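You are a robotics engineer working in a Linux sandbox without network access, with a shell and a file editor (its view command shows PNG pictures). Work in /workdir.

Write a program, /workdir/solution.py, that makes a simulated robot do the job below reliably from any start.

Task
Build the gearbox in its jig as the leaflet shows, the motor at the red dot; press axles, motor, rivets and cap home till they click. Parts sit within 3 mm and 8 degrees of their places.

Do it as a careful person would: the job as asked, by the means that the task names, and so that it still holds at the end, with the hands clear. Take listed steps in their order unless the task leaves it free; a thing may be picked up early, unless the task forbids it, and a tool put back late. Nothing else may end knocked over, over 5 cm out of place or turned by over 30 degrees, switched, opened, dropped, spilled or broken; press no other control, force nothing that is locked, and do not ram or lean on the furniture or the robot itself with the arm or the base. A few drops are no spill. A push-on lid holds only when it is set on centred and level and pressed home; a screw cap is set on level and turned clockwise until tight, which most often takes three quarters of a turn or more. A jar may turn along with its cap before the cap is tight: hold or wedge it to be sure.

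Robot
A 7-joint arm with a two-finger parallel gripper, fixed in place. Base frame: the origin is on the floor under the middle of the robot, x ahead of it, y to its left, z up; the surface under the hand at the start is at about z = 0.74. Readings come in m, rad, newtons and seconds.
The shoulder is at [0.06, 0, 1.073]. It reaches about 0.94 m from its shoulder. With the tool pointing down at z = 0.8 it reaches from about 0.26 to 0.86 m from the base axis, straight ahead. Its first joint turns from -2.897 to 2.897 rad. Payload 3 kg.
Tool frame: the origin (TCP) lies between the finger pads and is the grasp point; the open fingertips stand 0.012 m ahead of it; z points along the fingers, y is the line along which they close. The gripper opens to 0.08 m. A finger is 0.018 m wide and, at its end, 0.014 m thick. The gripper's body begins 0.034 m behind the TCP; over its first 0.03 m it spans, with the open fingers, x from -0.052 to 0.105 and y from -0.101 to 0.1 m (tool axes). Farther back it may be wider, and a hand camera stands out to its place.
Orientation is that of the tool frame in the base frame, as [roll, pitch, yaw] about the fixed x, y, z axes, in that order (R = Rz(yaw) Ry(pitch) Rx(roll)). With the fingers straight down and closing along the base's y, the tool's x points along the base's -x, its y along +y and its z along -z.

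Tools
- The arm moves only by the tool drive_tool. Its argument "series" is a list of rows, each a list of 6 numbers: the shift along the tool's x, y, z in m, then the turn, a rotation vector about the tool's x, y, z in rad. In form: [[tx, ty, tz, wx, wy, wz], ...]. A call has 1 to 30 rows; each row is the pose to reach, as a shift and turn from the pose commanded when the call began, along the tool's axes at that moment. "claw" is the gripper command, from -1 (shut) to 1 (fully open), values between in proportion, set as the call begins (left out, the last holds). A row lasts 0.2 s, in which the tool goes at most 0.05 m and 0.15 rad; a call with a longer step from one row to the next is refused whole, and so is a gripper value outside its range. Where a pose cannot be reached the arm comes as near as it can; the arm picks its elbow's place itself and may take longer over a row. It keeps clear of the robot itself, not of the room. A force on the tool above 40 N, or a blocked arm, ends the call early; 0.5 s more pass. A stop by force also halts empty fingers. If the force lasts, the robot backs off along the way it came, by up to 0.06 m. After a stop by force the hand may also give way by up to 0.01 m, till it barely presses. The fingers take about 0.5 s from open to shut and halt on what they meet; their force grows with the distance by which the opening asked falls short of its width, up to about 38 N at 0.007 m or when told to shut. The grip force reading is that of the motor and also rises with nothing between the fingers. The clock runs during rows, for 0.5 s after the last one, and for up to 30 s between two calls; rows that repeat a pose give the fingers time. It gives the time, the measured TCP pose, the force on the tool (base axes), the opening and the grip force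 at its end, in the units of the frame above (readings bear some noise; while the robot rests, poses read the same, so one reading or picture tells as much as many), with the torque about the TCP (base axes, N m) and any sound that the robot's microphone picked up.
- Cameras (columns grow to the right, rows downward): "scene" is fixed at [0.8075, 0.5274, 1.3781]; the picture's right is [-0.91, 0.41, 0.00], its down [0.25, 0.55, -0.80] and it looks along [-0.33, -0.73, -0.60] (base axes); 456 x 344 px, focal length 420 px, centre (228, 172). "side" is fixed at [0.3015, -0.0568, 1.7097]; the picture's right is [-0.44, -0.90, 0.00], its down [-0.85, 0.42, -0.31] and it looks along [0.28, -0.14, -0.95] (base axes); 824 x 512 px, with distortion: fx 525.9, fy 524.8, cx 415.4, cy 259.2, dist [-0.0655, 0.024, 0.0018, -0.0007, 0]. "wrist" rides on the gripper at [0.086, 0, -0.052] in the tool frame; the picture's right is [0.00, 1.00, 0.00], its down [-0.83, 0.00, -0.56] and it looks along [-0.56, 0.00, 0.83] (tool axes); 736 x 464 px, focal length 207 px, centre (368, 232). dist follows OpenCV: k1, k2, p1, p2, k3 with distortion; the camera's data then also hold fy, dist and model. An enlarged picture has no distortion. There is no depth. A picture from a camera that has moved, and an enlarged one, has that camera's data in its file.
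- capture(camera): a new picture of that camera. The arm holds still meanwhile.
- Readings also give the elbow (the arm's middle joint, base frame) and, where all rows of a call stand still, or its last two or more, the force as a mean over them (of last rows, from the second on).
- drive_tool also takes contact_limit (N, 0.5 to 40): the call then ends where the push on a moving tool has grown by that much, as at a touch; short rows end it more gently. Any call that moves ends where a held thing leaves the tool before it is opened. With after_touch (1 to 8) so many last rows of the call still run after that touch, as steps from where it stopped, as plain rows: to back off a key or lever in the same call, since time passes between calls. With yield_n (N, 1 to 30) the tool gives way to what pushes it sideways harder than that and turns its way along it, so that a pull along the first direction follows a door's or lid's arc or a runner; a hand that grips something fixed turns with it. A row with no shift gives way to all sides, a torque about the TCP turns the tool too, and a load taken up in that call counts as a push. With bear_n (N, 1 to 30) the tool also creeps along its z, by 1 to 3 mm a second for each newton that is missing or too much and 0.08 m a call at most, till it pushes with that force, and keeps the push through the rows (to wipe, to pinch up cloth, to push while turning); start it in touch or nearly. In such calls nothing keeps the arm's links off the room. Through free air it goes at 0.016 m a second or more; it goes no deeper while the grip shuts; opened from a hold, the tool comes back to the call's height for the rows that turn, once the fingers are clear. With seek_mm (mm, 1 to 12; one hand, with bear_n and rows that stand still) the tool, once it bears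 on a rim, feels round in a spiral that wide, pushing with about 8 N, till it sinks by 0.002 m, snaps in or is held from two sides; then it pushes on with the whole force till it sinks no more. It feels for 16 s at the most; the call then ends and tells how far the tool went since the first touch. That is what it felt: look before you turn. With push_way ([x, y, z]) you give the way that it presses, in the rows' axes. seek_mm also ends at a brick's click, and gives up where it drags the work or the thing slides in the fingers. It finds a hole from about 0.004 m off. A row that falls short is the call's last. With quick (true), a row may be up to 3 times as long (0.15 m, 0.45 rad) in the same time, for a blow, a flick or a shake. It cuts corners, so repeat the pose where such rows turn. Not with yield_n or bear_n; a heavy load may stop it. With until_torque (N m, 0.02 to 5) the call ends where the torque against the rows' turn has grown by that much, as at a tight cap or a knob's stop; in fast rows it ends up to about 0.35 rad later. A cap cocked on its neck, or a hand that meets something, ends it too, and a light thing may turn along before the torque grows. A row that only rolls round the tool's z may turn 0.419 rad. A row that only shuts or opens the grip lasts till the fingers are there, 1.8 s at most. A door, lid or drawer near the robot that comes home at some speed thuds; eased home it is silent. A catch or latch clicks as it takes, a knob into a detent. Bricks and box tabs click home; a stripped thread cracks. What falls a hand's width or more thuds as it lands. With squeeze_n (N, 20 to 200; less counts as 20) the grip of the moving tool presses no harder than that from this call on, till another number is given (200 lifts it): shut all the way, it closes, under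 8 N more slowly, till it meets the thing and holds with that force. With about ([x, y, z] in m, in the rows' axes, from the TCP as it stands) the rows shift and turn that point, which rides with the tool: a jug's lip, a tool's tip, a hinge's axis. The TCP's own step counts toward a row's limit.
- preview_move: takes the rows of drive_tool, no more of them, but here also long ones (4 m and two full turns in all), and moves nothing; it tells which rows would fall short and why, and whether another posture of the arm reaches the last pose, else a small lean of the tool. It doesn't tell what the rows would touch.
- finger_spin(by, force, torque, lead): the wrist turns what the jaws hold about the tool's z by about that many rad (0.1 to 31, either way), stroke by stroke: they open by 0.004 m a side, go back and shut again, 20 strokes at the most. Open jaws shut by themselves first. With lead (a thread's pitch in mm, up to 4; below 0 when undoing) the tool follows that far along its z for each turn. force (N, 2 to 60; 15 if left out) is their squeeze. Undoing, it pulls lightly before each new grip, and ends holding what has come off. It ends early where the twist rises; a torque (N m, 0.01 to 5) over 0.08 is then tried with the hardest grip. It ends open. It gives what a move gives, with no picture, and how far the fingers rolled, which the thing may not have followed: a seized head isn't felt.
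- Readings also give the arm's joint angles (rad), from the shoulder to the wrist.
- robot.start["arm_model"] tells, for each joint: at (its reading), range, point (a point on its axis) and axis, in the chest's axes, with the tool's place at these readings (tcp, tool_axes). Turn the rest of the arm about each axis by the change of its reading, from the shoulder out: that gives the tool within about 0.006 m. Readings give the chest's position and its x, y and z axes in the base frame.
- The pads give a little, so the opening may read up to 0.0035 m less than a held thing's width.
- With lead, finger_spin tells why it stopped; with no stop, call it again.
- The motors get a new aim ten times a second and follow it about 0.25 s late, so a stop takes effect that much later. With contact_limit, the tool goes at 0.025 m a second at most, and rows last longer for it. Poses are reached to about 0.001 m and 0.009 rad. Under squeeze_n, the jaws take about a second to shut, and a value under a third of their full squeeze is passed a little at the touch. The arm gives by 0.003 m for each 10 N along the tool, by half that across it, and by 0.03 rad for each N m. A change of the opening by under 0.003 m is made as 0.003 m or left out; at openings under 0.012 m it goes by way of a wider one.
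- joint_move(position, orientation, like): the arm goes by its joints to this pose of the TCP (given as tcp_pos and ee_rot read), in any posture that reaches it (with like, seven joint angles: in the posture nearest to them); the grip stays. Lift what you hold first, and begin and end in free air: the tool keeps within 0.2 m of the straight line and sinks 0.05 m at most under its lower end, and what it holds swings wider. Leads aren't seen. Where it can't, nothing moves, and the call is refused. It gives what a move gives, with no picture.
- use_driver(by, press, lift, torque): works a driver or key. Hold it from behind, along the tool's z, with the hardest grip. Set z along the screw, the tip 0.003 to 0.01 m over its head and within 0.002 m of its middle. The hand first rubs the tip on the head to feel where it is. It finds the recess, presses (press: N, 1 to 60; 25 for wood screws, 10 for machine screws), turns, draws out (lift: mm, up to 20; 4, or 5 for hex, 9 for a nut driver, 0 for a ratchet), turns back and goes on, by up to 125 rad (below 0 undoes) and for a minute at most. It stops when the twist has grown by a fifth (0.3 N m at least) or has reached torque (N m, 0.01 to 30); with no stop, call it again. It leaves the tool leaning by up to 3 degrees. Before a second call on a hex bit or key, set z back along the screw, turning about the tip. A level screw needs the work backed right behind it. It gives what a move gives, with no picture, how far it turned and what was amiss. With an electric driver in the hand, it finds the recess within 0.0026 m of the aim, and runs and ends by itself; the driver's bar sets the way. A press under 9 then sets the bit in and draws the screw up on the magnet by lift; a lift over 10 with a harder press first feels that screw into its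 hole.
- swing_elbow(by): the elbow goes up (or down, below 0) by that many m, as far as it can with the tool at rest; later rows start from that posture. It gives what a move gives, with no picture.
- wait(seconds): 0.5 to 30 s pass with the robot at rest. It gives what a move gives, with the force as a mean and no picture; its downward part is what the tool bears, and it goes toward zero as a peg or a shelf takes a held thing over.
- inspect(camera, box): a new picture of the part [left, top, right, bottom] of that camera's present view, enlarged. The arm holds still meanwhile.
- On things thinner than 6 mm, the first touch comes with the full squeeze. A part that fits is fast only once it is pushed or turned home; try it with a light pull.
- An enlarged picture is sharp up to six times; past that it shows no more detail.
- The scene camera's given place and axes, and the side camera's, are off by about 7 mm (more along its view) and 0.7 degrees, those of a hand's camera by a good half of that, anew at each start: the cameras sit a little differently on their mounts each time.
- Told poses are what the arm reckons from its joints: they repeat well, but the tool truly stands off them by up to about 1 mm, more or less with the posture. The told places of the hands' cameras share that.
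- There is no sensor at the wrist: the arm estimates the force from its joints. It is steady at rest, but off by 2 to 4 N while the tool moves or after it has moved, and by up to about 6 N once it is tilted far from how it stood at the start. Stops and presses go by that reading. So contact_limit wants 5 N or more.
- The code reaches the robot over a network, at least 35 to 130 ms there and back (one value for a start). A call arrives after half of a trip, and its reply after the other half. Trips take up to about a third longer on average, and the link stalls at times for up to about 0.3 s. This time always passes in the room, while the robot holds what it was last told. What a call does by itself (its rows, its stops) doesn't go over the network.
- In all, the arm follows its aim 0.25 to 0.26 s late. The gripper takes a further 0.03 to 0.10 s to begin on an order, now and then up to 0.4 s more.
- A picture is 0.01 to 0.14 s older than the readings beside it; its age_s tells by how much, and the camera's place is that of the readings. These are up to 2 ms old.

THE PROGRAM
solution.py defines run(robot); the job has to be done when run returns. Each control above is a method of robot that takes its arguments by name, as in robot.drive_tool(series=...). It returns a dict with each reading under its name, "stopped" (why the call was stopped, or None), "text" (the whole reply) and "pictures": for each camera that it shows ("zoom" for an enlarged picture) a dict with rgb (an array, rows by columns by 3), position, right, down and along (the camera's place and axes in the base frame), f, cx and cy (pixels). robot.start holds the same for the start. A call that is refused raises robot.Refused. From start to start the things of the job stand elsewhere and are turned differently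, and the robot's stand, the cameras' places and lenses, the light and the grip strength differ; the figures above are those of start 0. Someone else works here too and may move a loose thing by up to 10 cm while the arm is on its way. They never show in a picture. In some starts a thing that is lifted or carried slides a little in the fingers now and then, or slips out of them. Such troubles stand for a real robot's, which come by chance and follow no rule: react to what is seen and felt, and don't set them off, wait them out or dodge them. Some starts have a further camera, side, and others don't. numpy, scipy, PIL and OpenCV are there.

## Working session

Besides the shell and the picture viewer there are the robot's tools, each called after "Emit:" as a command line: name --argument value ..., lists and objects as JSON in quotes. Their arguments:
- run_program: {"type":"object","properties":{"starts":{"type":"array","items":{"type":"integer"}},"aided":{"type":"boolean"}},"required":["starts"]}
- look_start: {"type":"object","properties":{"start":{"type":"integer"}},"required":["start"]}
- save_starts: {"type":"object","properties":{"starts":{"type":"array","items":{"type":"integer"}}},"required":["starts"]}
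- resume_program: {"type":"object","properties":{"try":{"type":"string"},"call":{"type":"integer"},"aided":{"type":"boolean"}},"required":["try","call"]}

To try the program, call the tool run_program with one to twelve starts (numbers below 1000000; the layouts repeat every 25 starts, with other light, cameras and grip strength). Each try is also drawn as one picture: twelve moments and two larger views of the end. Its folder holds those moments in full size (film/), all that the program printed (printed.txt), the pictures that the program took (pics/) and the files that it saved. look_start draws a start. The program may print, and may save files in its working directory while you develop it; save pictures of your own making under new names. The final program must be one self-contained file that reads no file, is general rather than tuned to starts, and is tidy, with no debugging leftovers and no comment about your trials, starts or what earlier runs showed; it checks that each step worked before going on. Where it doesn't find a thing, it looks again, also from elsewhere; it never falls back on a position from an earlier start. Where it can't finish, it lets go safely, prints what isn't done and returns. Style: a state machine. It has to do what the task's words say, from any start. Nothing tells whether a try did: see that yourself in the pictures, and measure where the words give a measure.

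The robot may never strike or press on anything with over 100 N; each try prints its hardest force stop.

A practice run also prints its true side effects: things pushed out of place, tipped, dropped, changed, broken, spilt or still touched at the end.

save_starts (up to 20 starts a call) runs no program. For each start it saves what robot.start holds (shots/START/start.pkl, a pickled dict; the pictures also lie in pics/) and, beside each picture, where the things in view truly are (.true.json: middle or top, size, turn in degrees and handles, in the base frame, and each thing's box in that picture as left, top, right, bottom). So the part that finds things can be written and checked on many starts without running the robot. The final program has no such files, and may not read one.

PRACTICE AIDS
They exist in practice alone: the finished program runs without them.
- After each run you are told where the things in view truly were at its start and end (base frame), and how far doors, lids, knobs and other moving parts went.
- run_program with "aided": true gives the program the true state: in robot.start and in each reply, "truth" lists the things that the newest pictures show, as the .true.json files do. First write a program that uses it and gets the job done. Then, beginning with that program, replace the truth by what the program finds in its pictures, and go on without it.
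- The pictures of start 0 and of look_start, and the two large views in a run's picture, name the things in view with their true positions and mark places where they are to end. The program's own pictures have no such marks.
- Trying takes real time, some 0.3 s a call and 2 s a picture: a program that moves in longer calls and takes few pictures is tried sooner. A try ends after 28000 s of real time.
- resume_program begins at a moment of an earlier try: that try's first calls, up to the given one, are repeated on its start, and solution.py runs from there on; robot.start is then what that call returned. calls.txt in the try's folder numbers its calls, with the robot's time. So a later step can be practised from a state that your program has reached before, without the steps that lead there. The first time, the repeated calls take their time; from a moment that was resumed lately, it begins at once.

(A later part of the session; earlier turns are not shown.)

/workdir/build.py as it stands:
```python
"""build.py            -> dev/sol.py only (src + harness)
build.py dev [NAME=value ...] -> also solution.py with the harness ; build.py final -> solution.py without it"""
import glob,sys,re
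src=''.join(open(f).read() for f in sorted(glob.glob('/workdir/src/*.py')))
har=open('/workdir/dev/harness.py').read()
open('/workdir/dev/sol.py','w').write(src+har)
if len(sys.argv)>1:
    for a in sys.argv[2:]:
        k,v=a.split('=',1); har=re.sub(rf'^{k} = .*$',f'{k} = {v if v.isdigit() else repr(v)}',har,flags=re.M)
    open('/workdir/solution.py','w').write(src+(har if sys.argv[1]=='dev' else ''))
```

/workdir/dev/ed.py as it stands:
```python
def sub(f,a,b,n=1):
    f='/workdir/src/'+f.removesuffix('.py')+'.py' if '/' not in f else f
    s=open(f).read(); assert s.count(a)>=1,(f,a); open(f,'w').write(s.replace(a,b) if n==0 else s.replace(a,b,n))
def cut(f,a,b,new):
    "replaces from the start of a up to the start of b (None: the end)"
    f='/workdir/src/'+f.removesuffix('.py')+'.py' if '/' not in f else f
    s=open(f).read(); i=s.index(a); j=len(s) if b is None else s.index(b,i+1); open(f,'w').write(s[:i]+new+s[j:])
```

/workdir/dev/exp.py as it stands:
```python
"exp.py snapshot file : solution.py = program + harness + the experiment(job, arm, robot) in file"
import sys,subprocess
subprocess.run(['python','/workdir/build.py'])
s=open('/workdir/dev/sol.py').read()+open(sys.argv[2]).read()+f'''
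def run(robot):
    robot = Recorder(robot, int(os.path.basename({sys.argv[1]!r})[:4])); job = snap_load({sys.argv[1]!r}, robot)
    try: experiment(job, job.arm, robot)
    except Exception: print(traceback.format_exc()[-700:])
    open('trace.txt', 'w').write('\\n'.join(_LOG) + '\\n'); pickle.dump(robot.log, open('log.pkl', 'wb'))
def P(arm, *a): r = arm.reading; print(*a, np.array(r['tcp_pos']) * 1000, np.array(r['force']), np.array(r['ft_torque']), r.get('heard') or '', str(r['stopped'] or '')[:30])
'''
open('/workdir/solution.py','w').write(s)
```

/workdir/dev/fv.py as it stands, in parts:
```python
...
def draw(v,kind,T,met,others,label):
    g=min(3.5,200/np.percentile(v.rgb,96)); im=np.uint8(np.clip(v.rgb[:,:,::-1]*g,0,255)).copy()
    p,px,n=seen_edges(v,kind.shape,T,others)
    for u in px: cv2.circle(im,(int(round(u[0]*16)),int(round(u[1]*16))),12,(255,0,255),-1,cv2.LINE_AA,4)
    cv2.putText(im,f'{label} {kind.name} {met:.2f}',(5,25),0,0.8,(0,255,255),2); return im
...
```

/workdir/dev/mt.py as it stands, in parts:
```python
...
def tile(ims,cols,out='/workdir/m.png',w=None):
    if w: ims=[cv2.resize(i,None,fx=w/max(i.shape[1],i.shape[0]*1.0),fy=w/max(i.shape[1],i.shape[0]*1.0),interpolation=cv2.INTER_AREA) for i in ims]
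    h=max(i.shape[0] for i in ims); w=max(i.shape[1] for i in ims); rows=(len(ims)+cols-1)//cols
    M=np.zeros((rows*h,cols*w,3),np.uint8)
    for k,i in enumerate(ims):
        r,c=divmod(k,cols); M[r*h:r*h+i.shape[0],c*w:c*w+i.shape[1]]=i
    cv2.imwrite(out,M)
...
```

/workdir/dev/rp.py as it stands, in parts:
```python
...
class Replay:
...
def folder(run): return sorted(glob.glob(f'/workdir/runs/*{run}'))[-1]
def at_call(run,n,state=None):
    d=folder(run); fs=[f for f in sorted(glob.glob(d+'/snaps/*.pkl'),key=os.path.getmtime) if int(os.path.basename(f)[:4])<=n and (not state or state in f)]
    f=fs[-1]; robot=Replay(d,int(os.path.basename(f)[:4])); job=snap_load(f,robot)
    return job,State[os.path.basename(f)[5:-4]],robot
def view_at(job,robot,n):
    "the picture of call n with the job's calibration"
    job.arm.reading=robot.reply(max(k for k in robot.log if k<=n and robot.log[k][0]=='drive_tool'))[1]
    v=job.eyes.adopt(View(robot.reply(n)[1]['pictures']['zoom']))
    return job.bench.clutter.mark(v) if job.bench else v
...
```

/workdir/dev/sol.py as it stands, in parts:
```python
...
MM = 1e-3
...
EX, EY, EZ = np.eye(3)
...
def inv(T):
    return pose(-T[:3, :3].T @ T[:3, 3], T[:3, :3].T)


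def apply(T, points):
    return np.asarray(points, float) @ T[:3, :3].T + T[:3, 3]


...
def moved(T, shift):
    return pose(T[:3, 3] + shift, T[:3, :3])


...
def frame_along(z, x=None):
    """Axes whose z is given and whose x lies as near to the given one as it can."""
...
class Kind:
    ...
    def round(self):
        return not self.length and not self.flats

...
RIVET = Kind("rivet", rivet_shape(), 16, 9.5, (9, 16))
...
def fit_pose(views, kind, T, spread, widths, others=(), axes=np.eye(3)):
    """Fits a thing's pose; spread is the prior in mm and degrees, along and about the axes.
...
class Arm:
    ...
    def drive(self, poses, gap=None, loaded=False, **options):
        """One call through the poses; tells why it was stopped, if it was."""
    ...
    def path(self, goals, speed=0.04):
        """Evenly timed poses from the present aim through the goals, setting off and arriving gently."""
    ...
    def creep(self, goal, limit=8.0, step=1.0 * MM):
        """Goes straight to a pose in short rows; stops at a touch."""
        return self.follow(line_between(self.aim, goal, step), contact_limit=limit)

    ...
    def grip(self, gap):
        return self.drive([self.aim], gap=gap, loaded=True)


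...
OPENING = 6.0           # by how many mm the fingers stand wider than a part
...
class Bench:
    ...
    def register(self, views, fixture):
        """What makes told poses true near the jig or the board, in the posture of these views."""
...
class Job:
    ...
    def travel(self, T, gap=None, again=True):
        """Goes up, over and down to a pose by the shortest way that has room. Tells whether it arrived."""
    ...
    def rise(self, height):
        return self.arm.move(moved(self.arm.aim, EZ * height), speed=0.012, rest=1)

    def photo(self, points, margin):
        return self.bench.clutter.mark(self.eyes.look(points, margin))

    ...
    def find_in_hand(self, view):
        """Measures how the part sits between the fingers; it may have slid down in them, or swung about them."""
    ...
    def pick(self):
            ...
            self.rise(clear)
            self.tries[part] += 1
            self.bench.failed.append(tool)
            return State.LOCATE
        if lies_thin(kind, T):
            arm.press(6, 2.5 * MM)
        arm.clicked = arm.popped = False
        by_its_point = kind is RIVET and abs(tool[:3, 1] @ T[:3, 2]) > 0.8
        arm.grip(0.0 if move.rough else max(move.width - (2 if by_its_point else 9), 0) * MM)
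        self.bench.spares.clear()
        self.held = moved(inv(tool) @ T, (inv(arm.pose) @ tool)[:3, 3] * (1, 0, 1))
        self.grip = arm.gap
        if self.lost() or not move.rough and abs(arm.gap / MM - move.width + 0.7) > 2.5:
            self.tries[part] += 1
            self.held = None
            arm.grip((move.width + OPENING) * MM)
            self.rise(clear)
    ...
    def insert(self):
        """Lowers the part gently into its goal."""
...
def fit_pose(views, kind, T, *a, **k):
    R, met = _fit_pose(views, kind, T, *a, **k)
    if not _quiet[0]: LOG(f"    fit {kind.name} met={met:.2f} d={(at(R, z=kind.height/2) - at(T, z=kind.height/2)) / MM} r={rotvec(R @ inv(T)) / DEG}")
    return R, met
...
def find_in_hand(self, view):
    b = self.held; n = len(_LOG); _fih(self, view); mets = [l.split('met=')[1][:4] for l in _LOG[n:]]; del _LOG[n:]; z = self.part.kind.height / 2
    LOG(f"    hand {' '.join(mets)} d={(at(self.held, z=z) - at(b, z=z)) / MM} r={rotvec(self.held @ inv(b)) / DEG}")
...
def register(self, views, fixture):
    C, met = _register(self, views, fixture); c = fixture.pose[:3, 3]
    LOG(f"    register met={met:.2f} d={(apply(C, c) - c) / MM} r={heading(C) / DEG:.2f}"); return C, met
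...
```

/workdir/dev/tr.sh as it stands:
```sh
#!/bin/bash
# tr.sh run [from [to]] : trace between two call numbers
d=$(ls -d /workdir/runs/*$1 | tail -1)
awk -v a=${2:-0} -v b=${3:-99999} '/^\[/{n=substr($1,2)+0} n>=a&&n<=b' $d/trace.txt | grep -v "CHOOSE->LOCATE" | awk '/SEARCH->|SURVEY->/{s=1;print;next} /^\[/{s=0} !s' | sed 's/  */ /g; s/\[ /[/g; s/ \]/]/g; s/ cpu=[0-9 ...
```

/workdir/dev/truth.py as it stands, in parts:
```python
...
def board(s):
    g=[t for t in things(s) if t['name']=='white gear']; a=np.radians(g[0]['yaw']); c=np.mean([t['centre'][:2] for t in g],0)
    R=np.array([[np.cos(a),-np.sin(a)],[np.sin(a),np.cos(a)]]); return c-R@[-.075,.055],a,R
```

View /workdir/m.png

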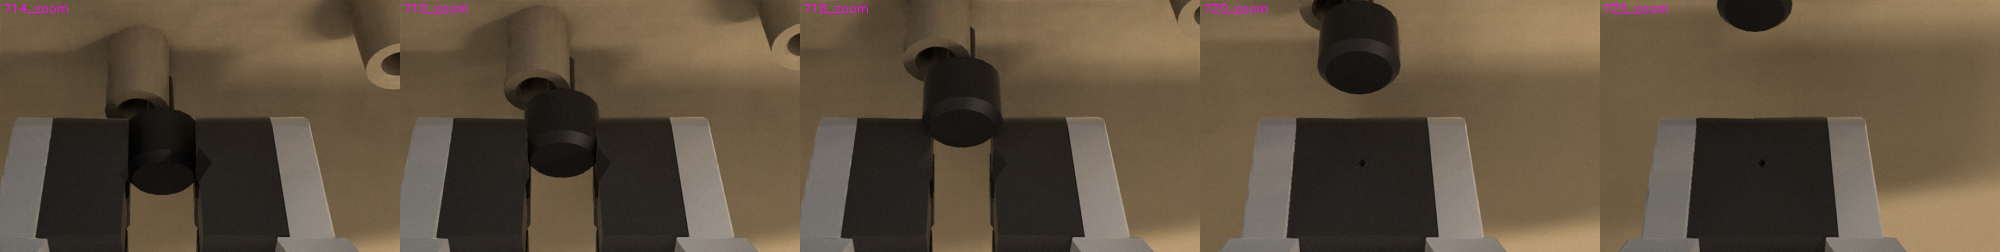

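```bash
cd /workdir && cat > dev/x10.py <<'E'
MODE = 'slow'
def experiment(job, arm, robot):
    b = job.bench; part = job.part
    for off in (0, 0.6, -0.6, 1.2, -1.2, 1.8, -1.8):
        for mode in ('two', 'slow', 'fast'):
            move = job.move
            job.travel(moved(move.tool, EZ * 25 * MM), (move.width + OPENING) * MM)
            view = job.photo(apply(move.part, RIVET.shape.corners), 25 * MM)
            T, met = fit_pose([view], RIVET, move.part, (1.2, 1.2, 0.4, 0.3, 0.3, 1), (2, 1.2, 0.8, 0.5, 0.35, 0.25), [])
            C, bm = b.register([view], b.board)
            print(f'   rivet {met:.2f} d', (T - move.part)[:2, 3] / MM, f'board {bm:.2f}', (apply(C, T[:3, 3]) - T[:3, 3])[:2] / MM)
            b.board.pose = moved(b.board.pose, (T[:3, 3] - apply(C, T[:3, 3])) * (1, 1, 0))
            move.tool = moved(move.tool, (T - move.part)[:3, 3] * (1, 1, 0)); move.part = moved(move.part, (T - move.part)[:3, 3] * (1, 1, 0))
            tool = moved(move.tool, move.tool[:3, 1] * off * MM)
            arm.move(moved(tool, EZ * 15 * MM), speed=0.01); arm.creep(tool, step=2 * MM)
            p = arm.pose; t = arm.reading['time']
            if mode == 'two': arm.grip(9.5 * MM); g = arm.gap; arm.grip(0.5 * MM)
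            if mode == 'slow': arm.drive([arm.aim], gap=0.0, loaded=True, squeeze_n=20); g = arm.gap;  arm.drive([arm.aim], gap=0.0, loaded=True, squeeze_n=200)
            if mode == 'fast': arm.grip(0.5 * MM); g = arm.gap
            print(off, mode, f'gap {g / MM:.1f} {arm.gap / MM:.1f} t {arm.reading["time"] - t:.1f}', (inv(p) @ arm.pose)[:3, 3] / MM, np.array(arm.reading['force']), end='')
            arm.grip(15.5 * MM); job.rise(25 * MM)
E
python dev/exp.py /workdir/runs/037_start204/snaps/0653_PICK.pkl dev/x10.py
```

```text
(no output)
```

Emit:
resume_program --try "037_start204" --call 653

```text
start 204: the program ran to its end; ended at 1587 s after 161 calls; force stops 1, the hardest at 40 N; side effects: none; picture: runs/039_start204/film.png
truly, at the start (base frame, m): grey gear case middle [0.337, 0.323, 0.757], turned 146.0 degrees; white gear middle [0.656, 0.511, 0.758], turned -45.0 degrees; white gear middle [0.691, 0.476, 0.758], turned -45.0 degrees; white gear middle [0.727, 0.44, 0.758], turned -45.0 degrees; orange output gear middle [0.796, 0.328, 0.762], turned 87.0 degrees; long red sleeve middle [0.535, 0.553, 0.748], turned 19.0 degrees; blue top plate middle [0.649, 0.152, 0.75], turned -41.0 degrees; black feed roller middle [0.816, 0.398, 0.751], turned 86.0 degrees; small motor middle [0.555, 0.381, 0.748], turned 83.0 degrees; black push rivet middle [0.841, 0.256, 0.745], turned 148.0 degrees; green shaft cap middle [0.579, 0.309, 0.744], turned -35.0 degrees; grease pot middle [0.521, 0.638, 0.761], turned -33.0 degrees; flux bottle middle [0.44, 0.748, 0.773], turned -45.0 degrees
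truly, at the end (base frame, m): grey gear case middle [0.44, 0.508, 0.765], turned -45.0 degrees; white gear middle [0.419, 0.529, 0.762], turned 15.0 degrees; white gear middle [0.436, 0.512, 0.766], turned 15.0 degrees; white gear middle [0.453, 0.495, 0.77], turned 25.0 degrees; orange output gear middle [0.47, 0.478, 0.786], turned 94.0 degrees; long red sleeve middle [0.419, 0.529, 0.773], turned 65.0 degrees; blue top plate middle [0.441, 0.508, 0.783], turned -45.0 degrees; black feed roller middle [0.34, 0.402, 0.746], turned 155.0 degrees; small motor middle [0.403, 0.545, 0.772], turned 130.0 degrees; black push rivet middle [0.728, 0.28, 0.757], turned 179.0 degrees; black push rivet middle [0.677, 0.332, 0.757], turned 66.0 degrees; green shaft cap middle [0.579, 0.309, 0.744], turned -35.0 degrees; beige parts board middle [0.705, 0.385, 0.749], turned -45.0 degrees; plate rest middle [0.649, 0.152, 0.744], turned -41.0 degrees; leaflet middle [0.8, 0.584, 0.873], turned -45.0 degrees; grease pot middle [0.521, 0.638, 0.761], turned -33.0 degrees
   rivet 0.81 d [ 0.3  -0.19] board 0.75 [0.09 0.51]
0 two gap 9.7 8.4 t 2.6 [-0.07  0.31  0.5 ] [-0.9  0.1 -1.1]   rivet 0.83 d [-0.2  -0.13] board 0.74 [ 0.11 -0.1 ]
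0 slow gap 8.6 8.6 t 1.8 [-0.07 -0.27 -0.5 ] [-0.3  0.   2.2]   rivet 0.82 d [-0.78 -0.89] board 0.72 [0.32 0.02]
0 fast gap 8.6 8.6 t 1.0 [ 0.01 -0.22 -0.  ] [ 0.4 -0.5 -0.2]   rivet 0.82 d [0.03 0.43] board 0.71 [ 0.31 -0.32]
0.6 two gap 9.7 8.4 t 2.6 [-0.02 -0.36 -0.4 ] [-0.5 -1.4 -0.8]   rivet 0.81 d [0.   0.56] board 0.74 [-0.1   0.21]
0.6 slow gap 8.6 8.6 t 1.8 [ 0.05 -0.09 -0.1 ] [-0.3 -0.5 -0.8]   rivet 0.82 d [-0.4   0.66] board 0.74 [ 0.55 -0.61]
0.6 fast gap 8.6 8.6 t 1.0 [ 0.06 -0.31  0.  ] [ 0.5 -0.9 -0.4]   rivet 0.83 d [ 0.22 -0.02] board 0.73 [-0.18 -0.3 ]
-0.6 two gap 9.7 8.4 t 1.7 [ 0.09  0.05 -0.  ] [-0.9  0.  -0.7]   rivet 0.81 d [ 0.18 -0.54] board 0.70 [-0.09  0.1 ]
-0.6 slow gap 8.8 8.8 t 2.1 [ 0.02  0.36 -0.2 ] [-1.3 -0.3 -0.6]   rivet 0.82 d [ 0.12 -0.12] board 0.74 [-0.03  0.09]
-0.6 fast gap 8.6 8.6 t 0.8 [ 0.09  0.05 -0.  ] [-0.5  0.  -1.4]   rivet 0.81 d [ 0.32 -0.29] board 0.75 [-0.23  0.14]
1.2 two gap 9.7 8.4 t 2.3 [-0.17 -0.1   0.3 ] [-0.9 -0.3  0.4]   rivet 0.82 d [-0.47  0.86] board 0.74 [0.02 0.08]
1.2 slow gap 9.0 9.0 t 1.9 [-0.2  -1.04 -0.1 ] [-0.1 -0.9 -0.3]   rivet 0.81 d [-0.72 -0.21] board 0.74 [ 0.56 -0.12]
1.2 fast gap 8.6 8.6 t 1.1 [-0.31 -0.87  0.8 ] [-0.5  0.  -0.7]   rivet 0.83 d [0.16 1.43] board 0.71 [ 0.09 -1.24]
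-1.2 two gap 9.7 8.6 t 2.4 [-0.  -0.   0.2] [-1.1  0.6 -0.5]   rivet 0.83 d [ 0.41 -0.59] board 0.74 [-0.   -0.12]
-1.2 slow gap 8.8 8.8 t 2.0 [0.17 0.1  0.  ] [-1.2  3.3 -1.4]   rivet 0.81 d [ 0.   -0.51] board 0.74 [-0.13  0.44]
-1.2 fast gap 8.6 8.6 t 1.0 [-0.01  0.22 -0.1 ] [-1.8  0.9 -0.2]   rivet 0.82 d [ 0.6  -0.56] board 0.72 [-0.51  0.59]
1.8 two gap 9.9 8.4 t 2.1 [-0.06 -0.5  -0.3 ] [ 1.2 -0.8 -1.5]   rivet 0.82 d [-0.27  0.85] board 0.72 [-0.11 -0.1 ]
1.8 slow gap 9.0 8.8 t 1.9 [ 0.07 -1.12 -0.3 ] [-0.6 -2.  -0.7]   rivet 0.82 d [-0.42  0.36] board 0.73 [ 0.32 -0.42]
1.8 fast gap 8.2 8.2 t 0.8 [-0.26 -0.15 -1.7 ] [-1.8  0.   1.1]   rivet 0.83 d [-1.06  1.78] board 0.70 [ 0.84 -2.33]
-1.8 two gap 9.7 8.8 t 2.1 [-0.08  0.53 -0.2 ] [-0.1  0.4 -1. ]   rivet 0.81 d [ 0.63 -0.31] board 0.73 [-0.11  0.01]
-1.8 slow gap 9.2 8.8 t 2.6 [-0.    0.81  0.2 ] [-2.1  3.2  0.2]   rivet 0.83 d [ 0.2  -0.23] board 0.72 [-0.13  0.28]
-1.8 fast gap 8.6 8.6 t 1.0 [ 0.05 -0.09  0.  ] [-1.1  0.8 -0.8]
```

```bash
cd /workdir && cat > /tmp/e1.py <<'E'
import sys; sys.path.insert(0,'/workdir/dev')
from ed import *
sub('j_job','''        arm.grip(0.0 if move.rough else''','''        arm.grip(move.width * MM)
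        arm.grip(0.0 if move.rough else''')
E
python /tmp/e1.py; python build.py; W=230 dev/tr.sh 037_start205 388 406 | grep -v "^ fit" ; W=230 dev/tr.sh 037_start211 399 431 | grep -v "^ fit"; cat dev/fv.py
```

```text
[388] PLAN->PICK plate b=[135.3 -200.82 11.04] t0 goal=seat cost=0.2 w=54.0 rough=False tilt 4->4 lift=0.0 mid=[-1.76 -0. 6.91] t=682
[388] PICK->CARRY plate b=[135.3 -200.82 11.04] t0 gap=53.6 t=693
[394] CARRY->ALIGN plate b=[135.3 -200.82 11.04] t0 t=698
[395] ALIGN->WITHDRAW plate b=[-268.26 -100.59 73.99] t16 seat[0.47 30.46 16.37] t=698
 register met=0.69 d=[-0.17 0.85 0.] r=0.05
 hand 0.24 0.34 0.36 0.38 0.37 0.36 0.38 0.41 0.37 0.41 0.38 0.33 0.40 0.97 0.75 0.56 0.29 0.36 0.36 0.36 0.38 0.34 0.29 0.35 0.35 0.34 0.42 0.40 0.42 0.33 0.37 0.36 0.35 0.36 0.36 0.37 0.36 0.47 0.91 0.91 d=[-0.28 0.06 -0.01] r=[
[397] WITHDRAW->CARRY plate b=[-268.17 -100.61 94.02] t16 seat[0.55 50.49 16.37] t=701
[398] CARRY->INSERT plate b=[-268.17 -100.61 94.02] t16 seat[0.55 50.49 16.37] t=705
[399] INSERT->RELEASE plate b=[-268.17 -100.61 94.02] t16 seat[0.55 50.49 16.37] t=707
[400] RELEASE->LOCATE plate b=[-84.8 -199.98 22.77] t16 t=710
[402] LOCATE->SEARCH plate b=[-84.8 -199.98 22.77] t16 t=714
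[406] SEARCH->CHOOSE plate b=[-84.8 -199.98 22.77] t16 roller[-59 -33 13].78; cap[137 -116 6].99; rivet[-427 -281 5]; rivet[-65 -319 5].54; rivet[39 -122 5].52; rivet[-220 -257 6]; plate[-84 -203 2] fix=[2.12 2.26 -0.13][-0.09 -0.
[399] PLAN->PICK blue sleeve b=[-12.52 -256.44 4.67] t0 goal=seat cost=0.2 w=9.6 rough=False tilt 0->0 lift=5.0 mid=[0. -0. 8.8] t=804
[399] PICK->CARRY blue sleeve b=[-12.52 -256.44 4.67] t0 gap=8.7 t=815
[405] CARRY->ALIGN blue sleeve b=[-12.52 -256.44 4.67] t0 t=820
[406] ALIGN->CARRY blue sleeve b=[-256.43 -101.66 59.29] t36 seat[1.69 21.55 36.02] t=820
 register met=0.73 d=[0.18 -1.04 -0.57] r=-0.11
 hand 0.46 0.64 0.63 0.67 0.57 0.70 0.64 0.68 0.55 0.61 0.70 0.70 0.62 0.62 0.63 0.64 0.61 0.59 0.69 0.71 0.67 0.57 0.64 0.58 0.55 0.61 0.69 0.68 0.66 0.69 0.74 0.52 0.62 0.69 0.70 0.63 0.66 0.54 0.54 0.58 d=[2.18 0.05 0.42] r=[-0
[408] CARRY->ALIGN blue sleeve b=[-256.43 -101.66 59.29] t36 seat[1.69 21.55 36.02] t=830
[410] ALIGN->CARRY blue sleeve b=[-258.81 -99.07 57.53] t6 seat[2.01 19.79 6.15] t=830
 register met=0.67 d=[0.28 0.21 -0.25] r=0.08
 hand 0.42 0.75 0.57 0.59 0.60 0.53 0.70 0.61 0.60 0.56 0.61 0.55 0.46 0.55 0.71 0.60 0.61 0.63 0.59 0.56 0.46 0.57 0.68 0.59 0.61 0.67 0.56 0.65 0.46 0.57 0.55 0.60 0.51 0.65 0.57 0.68 0.47 0.60 0.60 0.43 d=[2.34 0.26 0.95] r=[-1
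[412] CARRY->ALIGN blue sleeve b=[-258.81 -99.07 57.53] t6 seat[2.01 19.79 6.15] t=834
[413] ALIGN->CARRY blue sleeve b=[-256.29 -101.16 61.78] t5 seat[1.32 24.04 5.49] t=834
 register met=0.65 d=[0.23 0.42 -0.51] r=0.10
 hand 0.20 0.21 0.31 0.19 0.23 0.37 0.20 0.18 0.49 0.53 0.41 0.42 0.22 0.40 0.19 0.18 0.48 0.51 0.41 0.42 0.21 0.40 0.32 0.19 0.26 0.50 0.47 0.43 0.19 0.41 0.37 0.18 0.22 0.47 0.51 0.44 0.18 0.39 0.42 0.52 d=[-2.14 -0.1 -1.09] r=[
[415] CARRY->ALIGN blue sleeve b=[-256.29 -101.16 61.78] t5 seat[1.32 24.04 5.49] t=837
[416] ALIGN->CARRY blue sleeve b=[-257.75 -99.34 56.99] t6 seat[1.02 19.25 5.94] t=837
 register met=0.69 d=[0.34 0.38 -0.34] r=0.02
 hand 0.48 0.67 0.57 0.47 0.60 0.67 0.66 0.66 0.56 0.71 0.56 0.52 0.45 0.65 0.69 0.58 0.57 0.50 0.57 0.53 0.44 0.51 0.67 0.64 0.54 0.60 0.55 0.59 0.45 0.55 0.53 0.65 0.53 0.64 0.58 0.63 0.48 0.33 0.61 0.48 d=[2.81 0.07 1.33] r=[-0
[418] CARRY->ALIGN blue sleeve b=[-257.75 -99.34 56.99] t6 seat[1.02 19.25 5.94] t=841
[419] ALIGN->CARRY blue sleeve b=[-257.71 -99.21 50.04] t5 seat[1.09 12.3 4.72] t=841
 register met=0.65 d=[0.45 0.51 -0.39] r=-0.00
 hand 0.16 0.19 0.28 0.21 0.22 0.28 0.19 0.19 0.47 0.44 0.43 0.44 0.23 0.39 0.19 0.16 0.48 0.43 0.41 0.42 0.21 0.39 0.18 0.18 0.25 0.44 0.44 0.40 0.19 0.40 0.34 0.17 0.18 0.49 0.47 0.38 0.18 0.40 0.47 0.41 d=[7.68 0.7 5.87] r=[-1.
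[421] CARRY->ALIGN blue sleeve b=[-257.71 -99.21 50.04] t5 seat[1.09 12.3 4.72] t=852
[423] ALIGN->INSERT blue sleeve b=[-256.87 -100.11 59.45] t0 seat[0.2 21.71 0.24] t=855
 register met=0.70 d=[1.22 -1.38 0.66] r=-0.39
 hand 0.47 0.67 0.72 0.71 0.69 0.63 0.68 0.66 0.73 0.66 0.75 0.70 0.69 0.65 0.65 0.67 0.70 0.64 0.71 0.64 0.67 0.70 0.66 0.67 0.64 0.61 0.66 0.61 0.66 0.73 0.67 0.69 0.67 0.56 0.61 0.61 0.67 0.52 0.55 0.64 d=[-0.12 -0.89 3.23] r=[
[426] INSERT->RELEASE blue sleeve b=[-256.87 -100.11 59.45] t0 seat[0.2 21.71 0.24] t=857
[427] RELEASE->CHECK blue sleeve b=[-257.25 -99.59 44.11] t0 seat[0.54 6.36 0.22] t=860
[429] CHECK->LOCATE blue sleeve b=[-257.36 -100.68 37.91] t1 seat[0.64 0.17 1.02] t=860
 register met=0.73 d=[0.66 -1.2 0.67] r=-0.29
[431] LOCATE->SEARCH blue sleeve b=[-257.36 -100.68 37.91] t1 seat[0.64 0.17 1.02] t=874
 #434 joint_move None q=[-0.1 0.14 0.04 2.19 -0.01 0.8 0.01]
 register met=0.82 d=[0.62 -0.78 0.01] r=-0.09
 identify blue sleeve score=0.37 d=[-3.51 -6.97 -10.12] tilt=21
"fv.py run call[:STATE]...: replays that state offline and draws every fit"
from rp import *
ims=[]; rec=[]; base=sol.fit_pose
def hook(views,kind,T,spread,widths,others=(),**k):
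    R,met=base(views,kind,T,spread,widths,others,**k)
    if not sol._quiet[0]: rec.append((views,kind,R,met,others))
    return R,met
sol.fit_pose=hook; ib=sol.identify
def hook2(kind,centre,views,others,*a,**k):
    s,T=ib(kind,centre,views,others,*a,**k); rec.append((views,kind,T,s,[o.solid for o in others])); return s,T
sol.identify=hook2
def draw(v,kind,T,met,others,label):
    g=min(3.5,200/np.percentile(v.rgb,96)); im=np.uint8(np.clip(v.rgb[:,:,::-1]*g,0,255)).copy()
    p,px,n=seen_edges(v,kind.shape,T,others)
    for u in px: cv2.circle(im,(int(round(u[0]*16)),int(round(u[1]*16))),12,(255,0,255),-1,cv2.LINE_AA,4)
    cv2.putText(im,f'{label} {kind.name} {met:.2f}',(5,25),0,0.8,(0,255,255),2); return im
if __name__=='__main__':
    for a in sys.argv[2:]:
        n,_,s=a.partition(':'); rec=[]; job,st,robot=at_call(sys.argv[1],int(n),s or None)
        try: traced(job,st,robot,False)
        except Exception as e: print('stopped',repr(e))
        show_log()
        for views,kind,T,met,others in rec:
            for v in views: ims.append(draw(v,kind,T,met,others,a))
    tile(ims,3 if len(ims)>4 or len(ims)==3 else 2,w=int(os.environ.get('PW',620)))
```

```bash
cd /workdir/dev && W=200 ./tr.sh 037_start211 615 645 | grep -v "^ fit" | cut -c1-170;  python -c "
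from rp import *
import mt
ims=[]
for run,n in (('037_start205',397),('037_start211',408),('037_start211',412),('037_start211',415),('037_start211',425),('037_start211',628),('037_start211',631),('037_start211',639)):
    r=Replay(folder(run),0); im=cv2.imread(r.files[n]); g=min(3.5,200/np.percentile(im,96)); im=np.uint8(np.clip(im*g,0,255)); cv2.putText(im,f'{n}',(5,25),0,0.8,(0,255,255),2); ims.append(im)
tile(ims,4,w=480)
"
```

```text
[615] LOCATE->PLAN rivet b=[-3.85 -302.83 5.71] t90 t=1210
 identify rivet score=0.81 d=[-0.15 0.53 0.87] tilt=90
[619] PLAN->PICK rivet b=[-3.85 -302.83 5.71] t90 goal=seat cost=5.3 w=9.5 rough=False tilt 50->40 lift=4.0 mid=[-2.6 -0. 14.42] t=1210
[619] PICK->CARRY rivet b=[-3.85 -302.83 5.71] t90 gap=9.5 t=1224
[625] CARRY->ALIGN rivet b=[-3.85 -302.83 5.71] t90 t=1229
[626] ALIGN->CARRY rivet b=[-215.22 -120.25 65.22] t22 seat[1.08 20.99 22.27] t=1229
 register met=0.68 d=[0.61 -0.74 -0.48] r=-0.26
 hand 0.43 0.69 0.68 0.66 0.58 0.70 0.66 0.62 0.64 0.70 0.69 0.63 0.59 0.72 0.62 0.58 0.64 0.73 0.67 0.65 0.60 0.68 0.59 0.62 0.64 0.72 0.71 0.68 0.64 0.65 0.57 0.64 0.55
[628] CARRY->ALIGN rivet b=[-215.22 -120.25 65.22] t22 seat[1.08 20.99 22.27] t=1235
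[629] ALIGN->INSERT rivet b=[-215.6 -121.75 63.59] t1 seat[1.19 19.36 0.52] t=1238
 register met=0.67 d=[0.41 -0.51 -1.49] r=0.19
 hand 0.45 0.60 0.62 0.54 0.53 0.59 0.57 0.55 0.53 0.62 0.62 0.54 0.56 0.58 0.47 0.52 0.52 0.66 0.63 0.64 0.55 0.54 0.50 0.53 0.50 0.70 0.62 0.58 0.60 0.56 0.51 0.50 0.43
[632] INSERT->ALIGN rivet b=[-215.6 -121.75 63.59] t1 seat[1.19 19.36 0.52] t=1246
 #633 ['contact_limit=7'] row 8: the force on the tool p=[591.3 87.1 804.8] F=[-2. 1. 0.] 
 #634 [] p=[590.6 87.2 804.8] F=[-1. 0. 6.] 
 #635 [] p=[590.8 87.2 804.7] F=[-1. 1. 8.] 
[637] ALIGN->INSERT rivet b=[-214.88 -121.67 58.64] t0 seat[0.61 14.41 0.28] t=1249
 register met=0.62 d=[0.52 -0.66 -1.12] r=0.27
 hand 0.40 0.61 0.58 0.55 0.58 0.61 0.58 0.58 0.61 0.60 0.57 0.58 0.58 0.63 0.53 0.62 0.58 0.61 0.55 0.61 0.59 0.62 0.57 0.59 0.59 0.59 0.60 0.62 0.58 0.62 0.58 0.58 0.58
[640] INSERT->RELEASE rivet b=[-214.88 -121.67 58.64] t0 seat[0.61 14.41 0.28] t=1251
[641] RELEASE->CHECK rivet b=[-214.41 -122.14 46.72] t0 seat[1.02 2.49 0.04] t=1254
[643] CHECK->LOCATE rivet b=[-214.41 -122.14 46.72] t0 seat[1.02 2.49 0.04] t=1254
 register met=0.66 d=[-0.21 -1.04 -1.24] r=-0.27
[645] LOCATE->SEARCH rivet b=[-214.41 -122.14 46.72] t0 seat[1.02 2.49 0.04] t=1260
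 register met=0.67 d=[-0.21 -0.67 -0.65] r=0.01
 identify rivet score=0.46 d=[4.42 -0.67 -4.2] tilt=150
```

View /workdir/m.png

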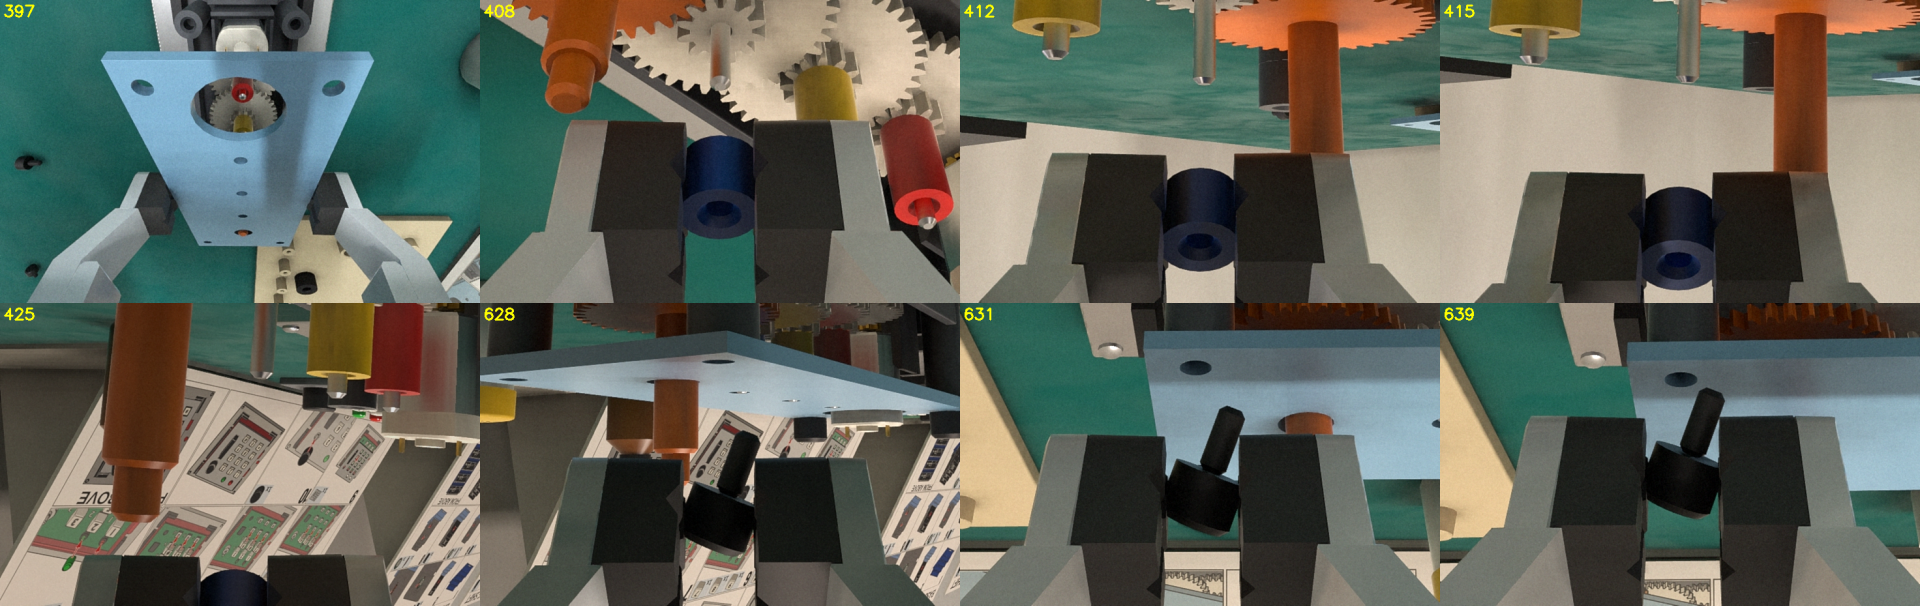

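```bash
cd /workdir && cat > dev/t85.py <<'E'
import glob,re,os,collections,numpy as np
G=collections.defaultdict(list); H=collections.defaultdict(list)
for d in sorted(glob.glob('/workdir/runs/03[3-7]_start*')):
    if not os.path.exists(d+'/trace.txt'): continue
    L=open(d+'/trace.txt').read().split('\n'); w=None
    for i,l in enumerate(L):
        m=re.match(r'\[(\d+)\] PLAN->PICK (.*?) b=.* w=([\d.]+) rough=(\w+)',l)
        if m: w=float(m[3]); rough=m[4]
        m=re.match(r'\[(\d+)\] PICK->(CARRY|INSERT) (.*?) b=.* gap=([\d.]+)',l)
        if m and rough=='False' and w: G[m[3],w].append((round(float(m[4])-w,1),d[-8:]+':'+m[1]))
        m=re.match(r'\[(\d+)\] ALIGN->(\w+) (.*?) b=',l)
        if m:
            h=next((x for x in L[i+1:i+4] if 'hand' in x),None)
            if h:
                s=[float(x) for x in h.split('hand')[1].split('d=')[0].split()]; best=max(s[-3:]); H[m[3]].append((best if best>s[0]+.08 else s[0],d[-8:]+':'+m[1]))
for k,v in sorted(G.items()):
    v.sort(); print(k,len(v),'min',v[0],'med',v[len(v)//2][0],'top',v[-3:])
for k,v in sorted(H.items()):
    v.sort(); print(k,len(v),'med',v[len(v)//2][0],[x for x in v if x[0]<.66][:9], np.percentile([x[0] for x in v],10).round(2))
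E
python dev/t85.py; cd dev; python - <<'E'
from fv import *
import fv
job,st,robot=at_call('037_start211',406,'ALIGN'); v=view_at(job,robot,408); k=job.part.kind; T=v.tool@job.held
axes=frame_along(-EZ,v.tool[:3,0]); ims=[draw(v,k,T,0,[],'start')]
R,m=base([v],k,T,(0.4,0.3,1.5,0.5,1,0.5),(1.2,0.8,0.5,0.35,0.25,0.15),axes=axes); ims.append(draw(v,k,R,m,[],'fit'))
job.find_in_hand(v); ims.append(draw(v,k,v.tool@job.held,0,[],'final'))
ims=[im[120:420,220:520] for im in ims]
tile(ims,3,w=600)
E
```

```text
('axle', 3.0) 104 min (-1.4, '_start15:197') med -1.0 top [(-0.6, 'start203:130'), (-0.5, '_start24:74'), (-0.5, '_start24:74')]
('blue sleeve', 9.6) 24 min (-1.3, '3_start7:333') med -0.8 top [(-0.6, 'start205:30'), (-0.5, 'start205:369'), (-0.5, 'start208:312')]
('cap', 14.0) 22 min (-1.6, '_start15:657') med -1.1 top [(-0.9, 'start211:907'), (-0.7, '6_start1:374'), (-0.7, 'start205:693')]
('case', 54.0) 26 min (-0.8, '3_start7:30') med -0.6 top [(-0.4, 'start205:58'), (-0.4, 'start208:56'), (-0.4, 'start211:34')]
('motor', 20.0) 72 min (-2.5, '_start23:259') med -1.3 top [(-0.9, '6_start1:268'), (-0.9, '6_start1:285'), (-0.6, 'start208:38')]
('motor', 32.0) 2 min (-0.6, '_start22:280') med -0.5 top [(-0.6, '_start22:280'), (-0.5, 'start205:250')]
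('output gear', 7.8) 22 min (-1.0, '_start19:253') med -0.8 top [(-0.5, '_start24:206'), (-0.5, '_start24:287'), (-0.5, 'start203:234')]
('plate', 54.0) 32 min (-1.0, '_start23:373') med -0.4 top [(-0.2, '_start18:338'), (-0.2, '_start18:378'), (-0.2, '_start22:415')]
('red sleeve', 9.6) 26 min (-1.3, '_start23:276') med -0.9 top [(-0.4, '_start22:344'), (-0.4, '_start24:275'), (-0.4, '_start24:371')]
('rivet', 9.5) 223 min (-9.5, '6_start1:442') med -1.0 top [(-0.5, '6_start1:471'), (-0.5, '_start24:477'), (0.0, 'start211:619')]
('rivet', 16.0) 13 min (-0.9, '_start15:581') med -0.8 top [(-0.7, '4_start0:484'), (-0.7, '_start15:484'), (-0.7, '_start15:614')]
('roller', 21.0) 21 min (-0.6, 'start204:517') med 0.0 top [(0.1, '4_start0:565'), (0.1, 'start211:888'), (0.3, 'start203:600')]
('white gear', 10.5) 64 min (-1.3, '_start15:140') med -0.8 top [(-0.4, '6_start1:183'), (-0.4, '_start22:201'), (-0.4, 'start203:177')]
('yellow sleeve', 9.6) 21 min (-1.1, '_start23:311') med -0.8 top [(-0.5, 'start208:293'), (-0.4, '4_start0:291'), (-0.1, 'start203:321')]
axle 98 med 0.88 [] 0.75
blue sleeve 35 med 0.89 [(0.47, 'start211:419'), (0.52, 'start211:413'), (0.56, '4_start0:317'), (0.56, '4_start0:321'), (0.56, '4_start0:324'), (0.56, '_start15:340'), (0.58, 'start211:406'), (0.6, 'start211:410'), (0.61, 'start211:416')] 0.56
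cap 17 med 0.89 [] 0.85
case 26 med 0.75 [(0.65, 'start203:74')] 0.69
motor 39 med 0.68 [(0.55, 'start203:51'), (0.59, '_start23:231'), (0.59, '_start23:234'), (0.64, '4_start2:270'), (0.64, 'start204:359'), (0.64, 'start205:271'), (0.65, '_start22:319'), (0.65, 'start203:260'), (0.65, 'start208:249')] 0.64
output gear 21 med 0.73 [] 0.7
plate 34 med 0.89 [] 0.85
red sleeve 21 med 0.94 [] 0.9
rivet 159 med 0.91 [(0.39, '_start18:482'), (0.4, 'start211:637'), (0.45, 'start211:629'), (0.52, '_start19:524'), (0.52, '_start19:532'), (0.52, 'start211:626'), (0.53, '_start19:540')] 0.83
roller 18 med 0.72 [(0.65, '_start23:677')] 0.69
white gear 65 med 0.85 [] 0.82
yellow sleeve 21 med 0.92 [] 0.88
```

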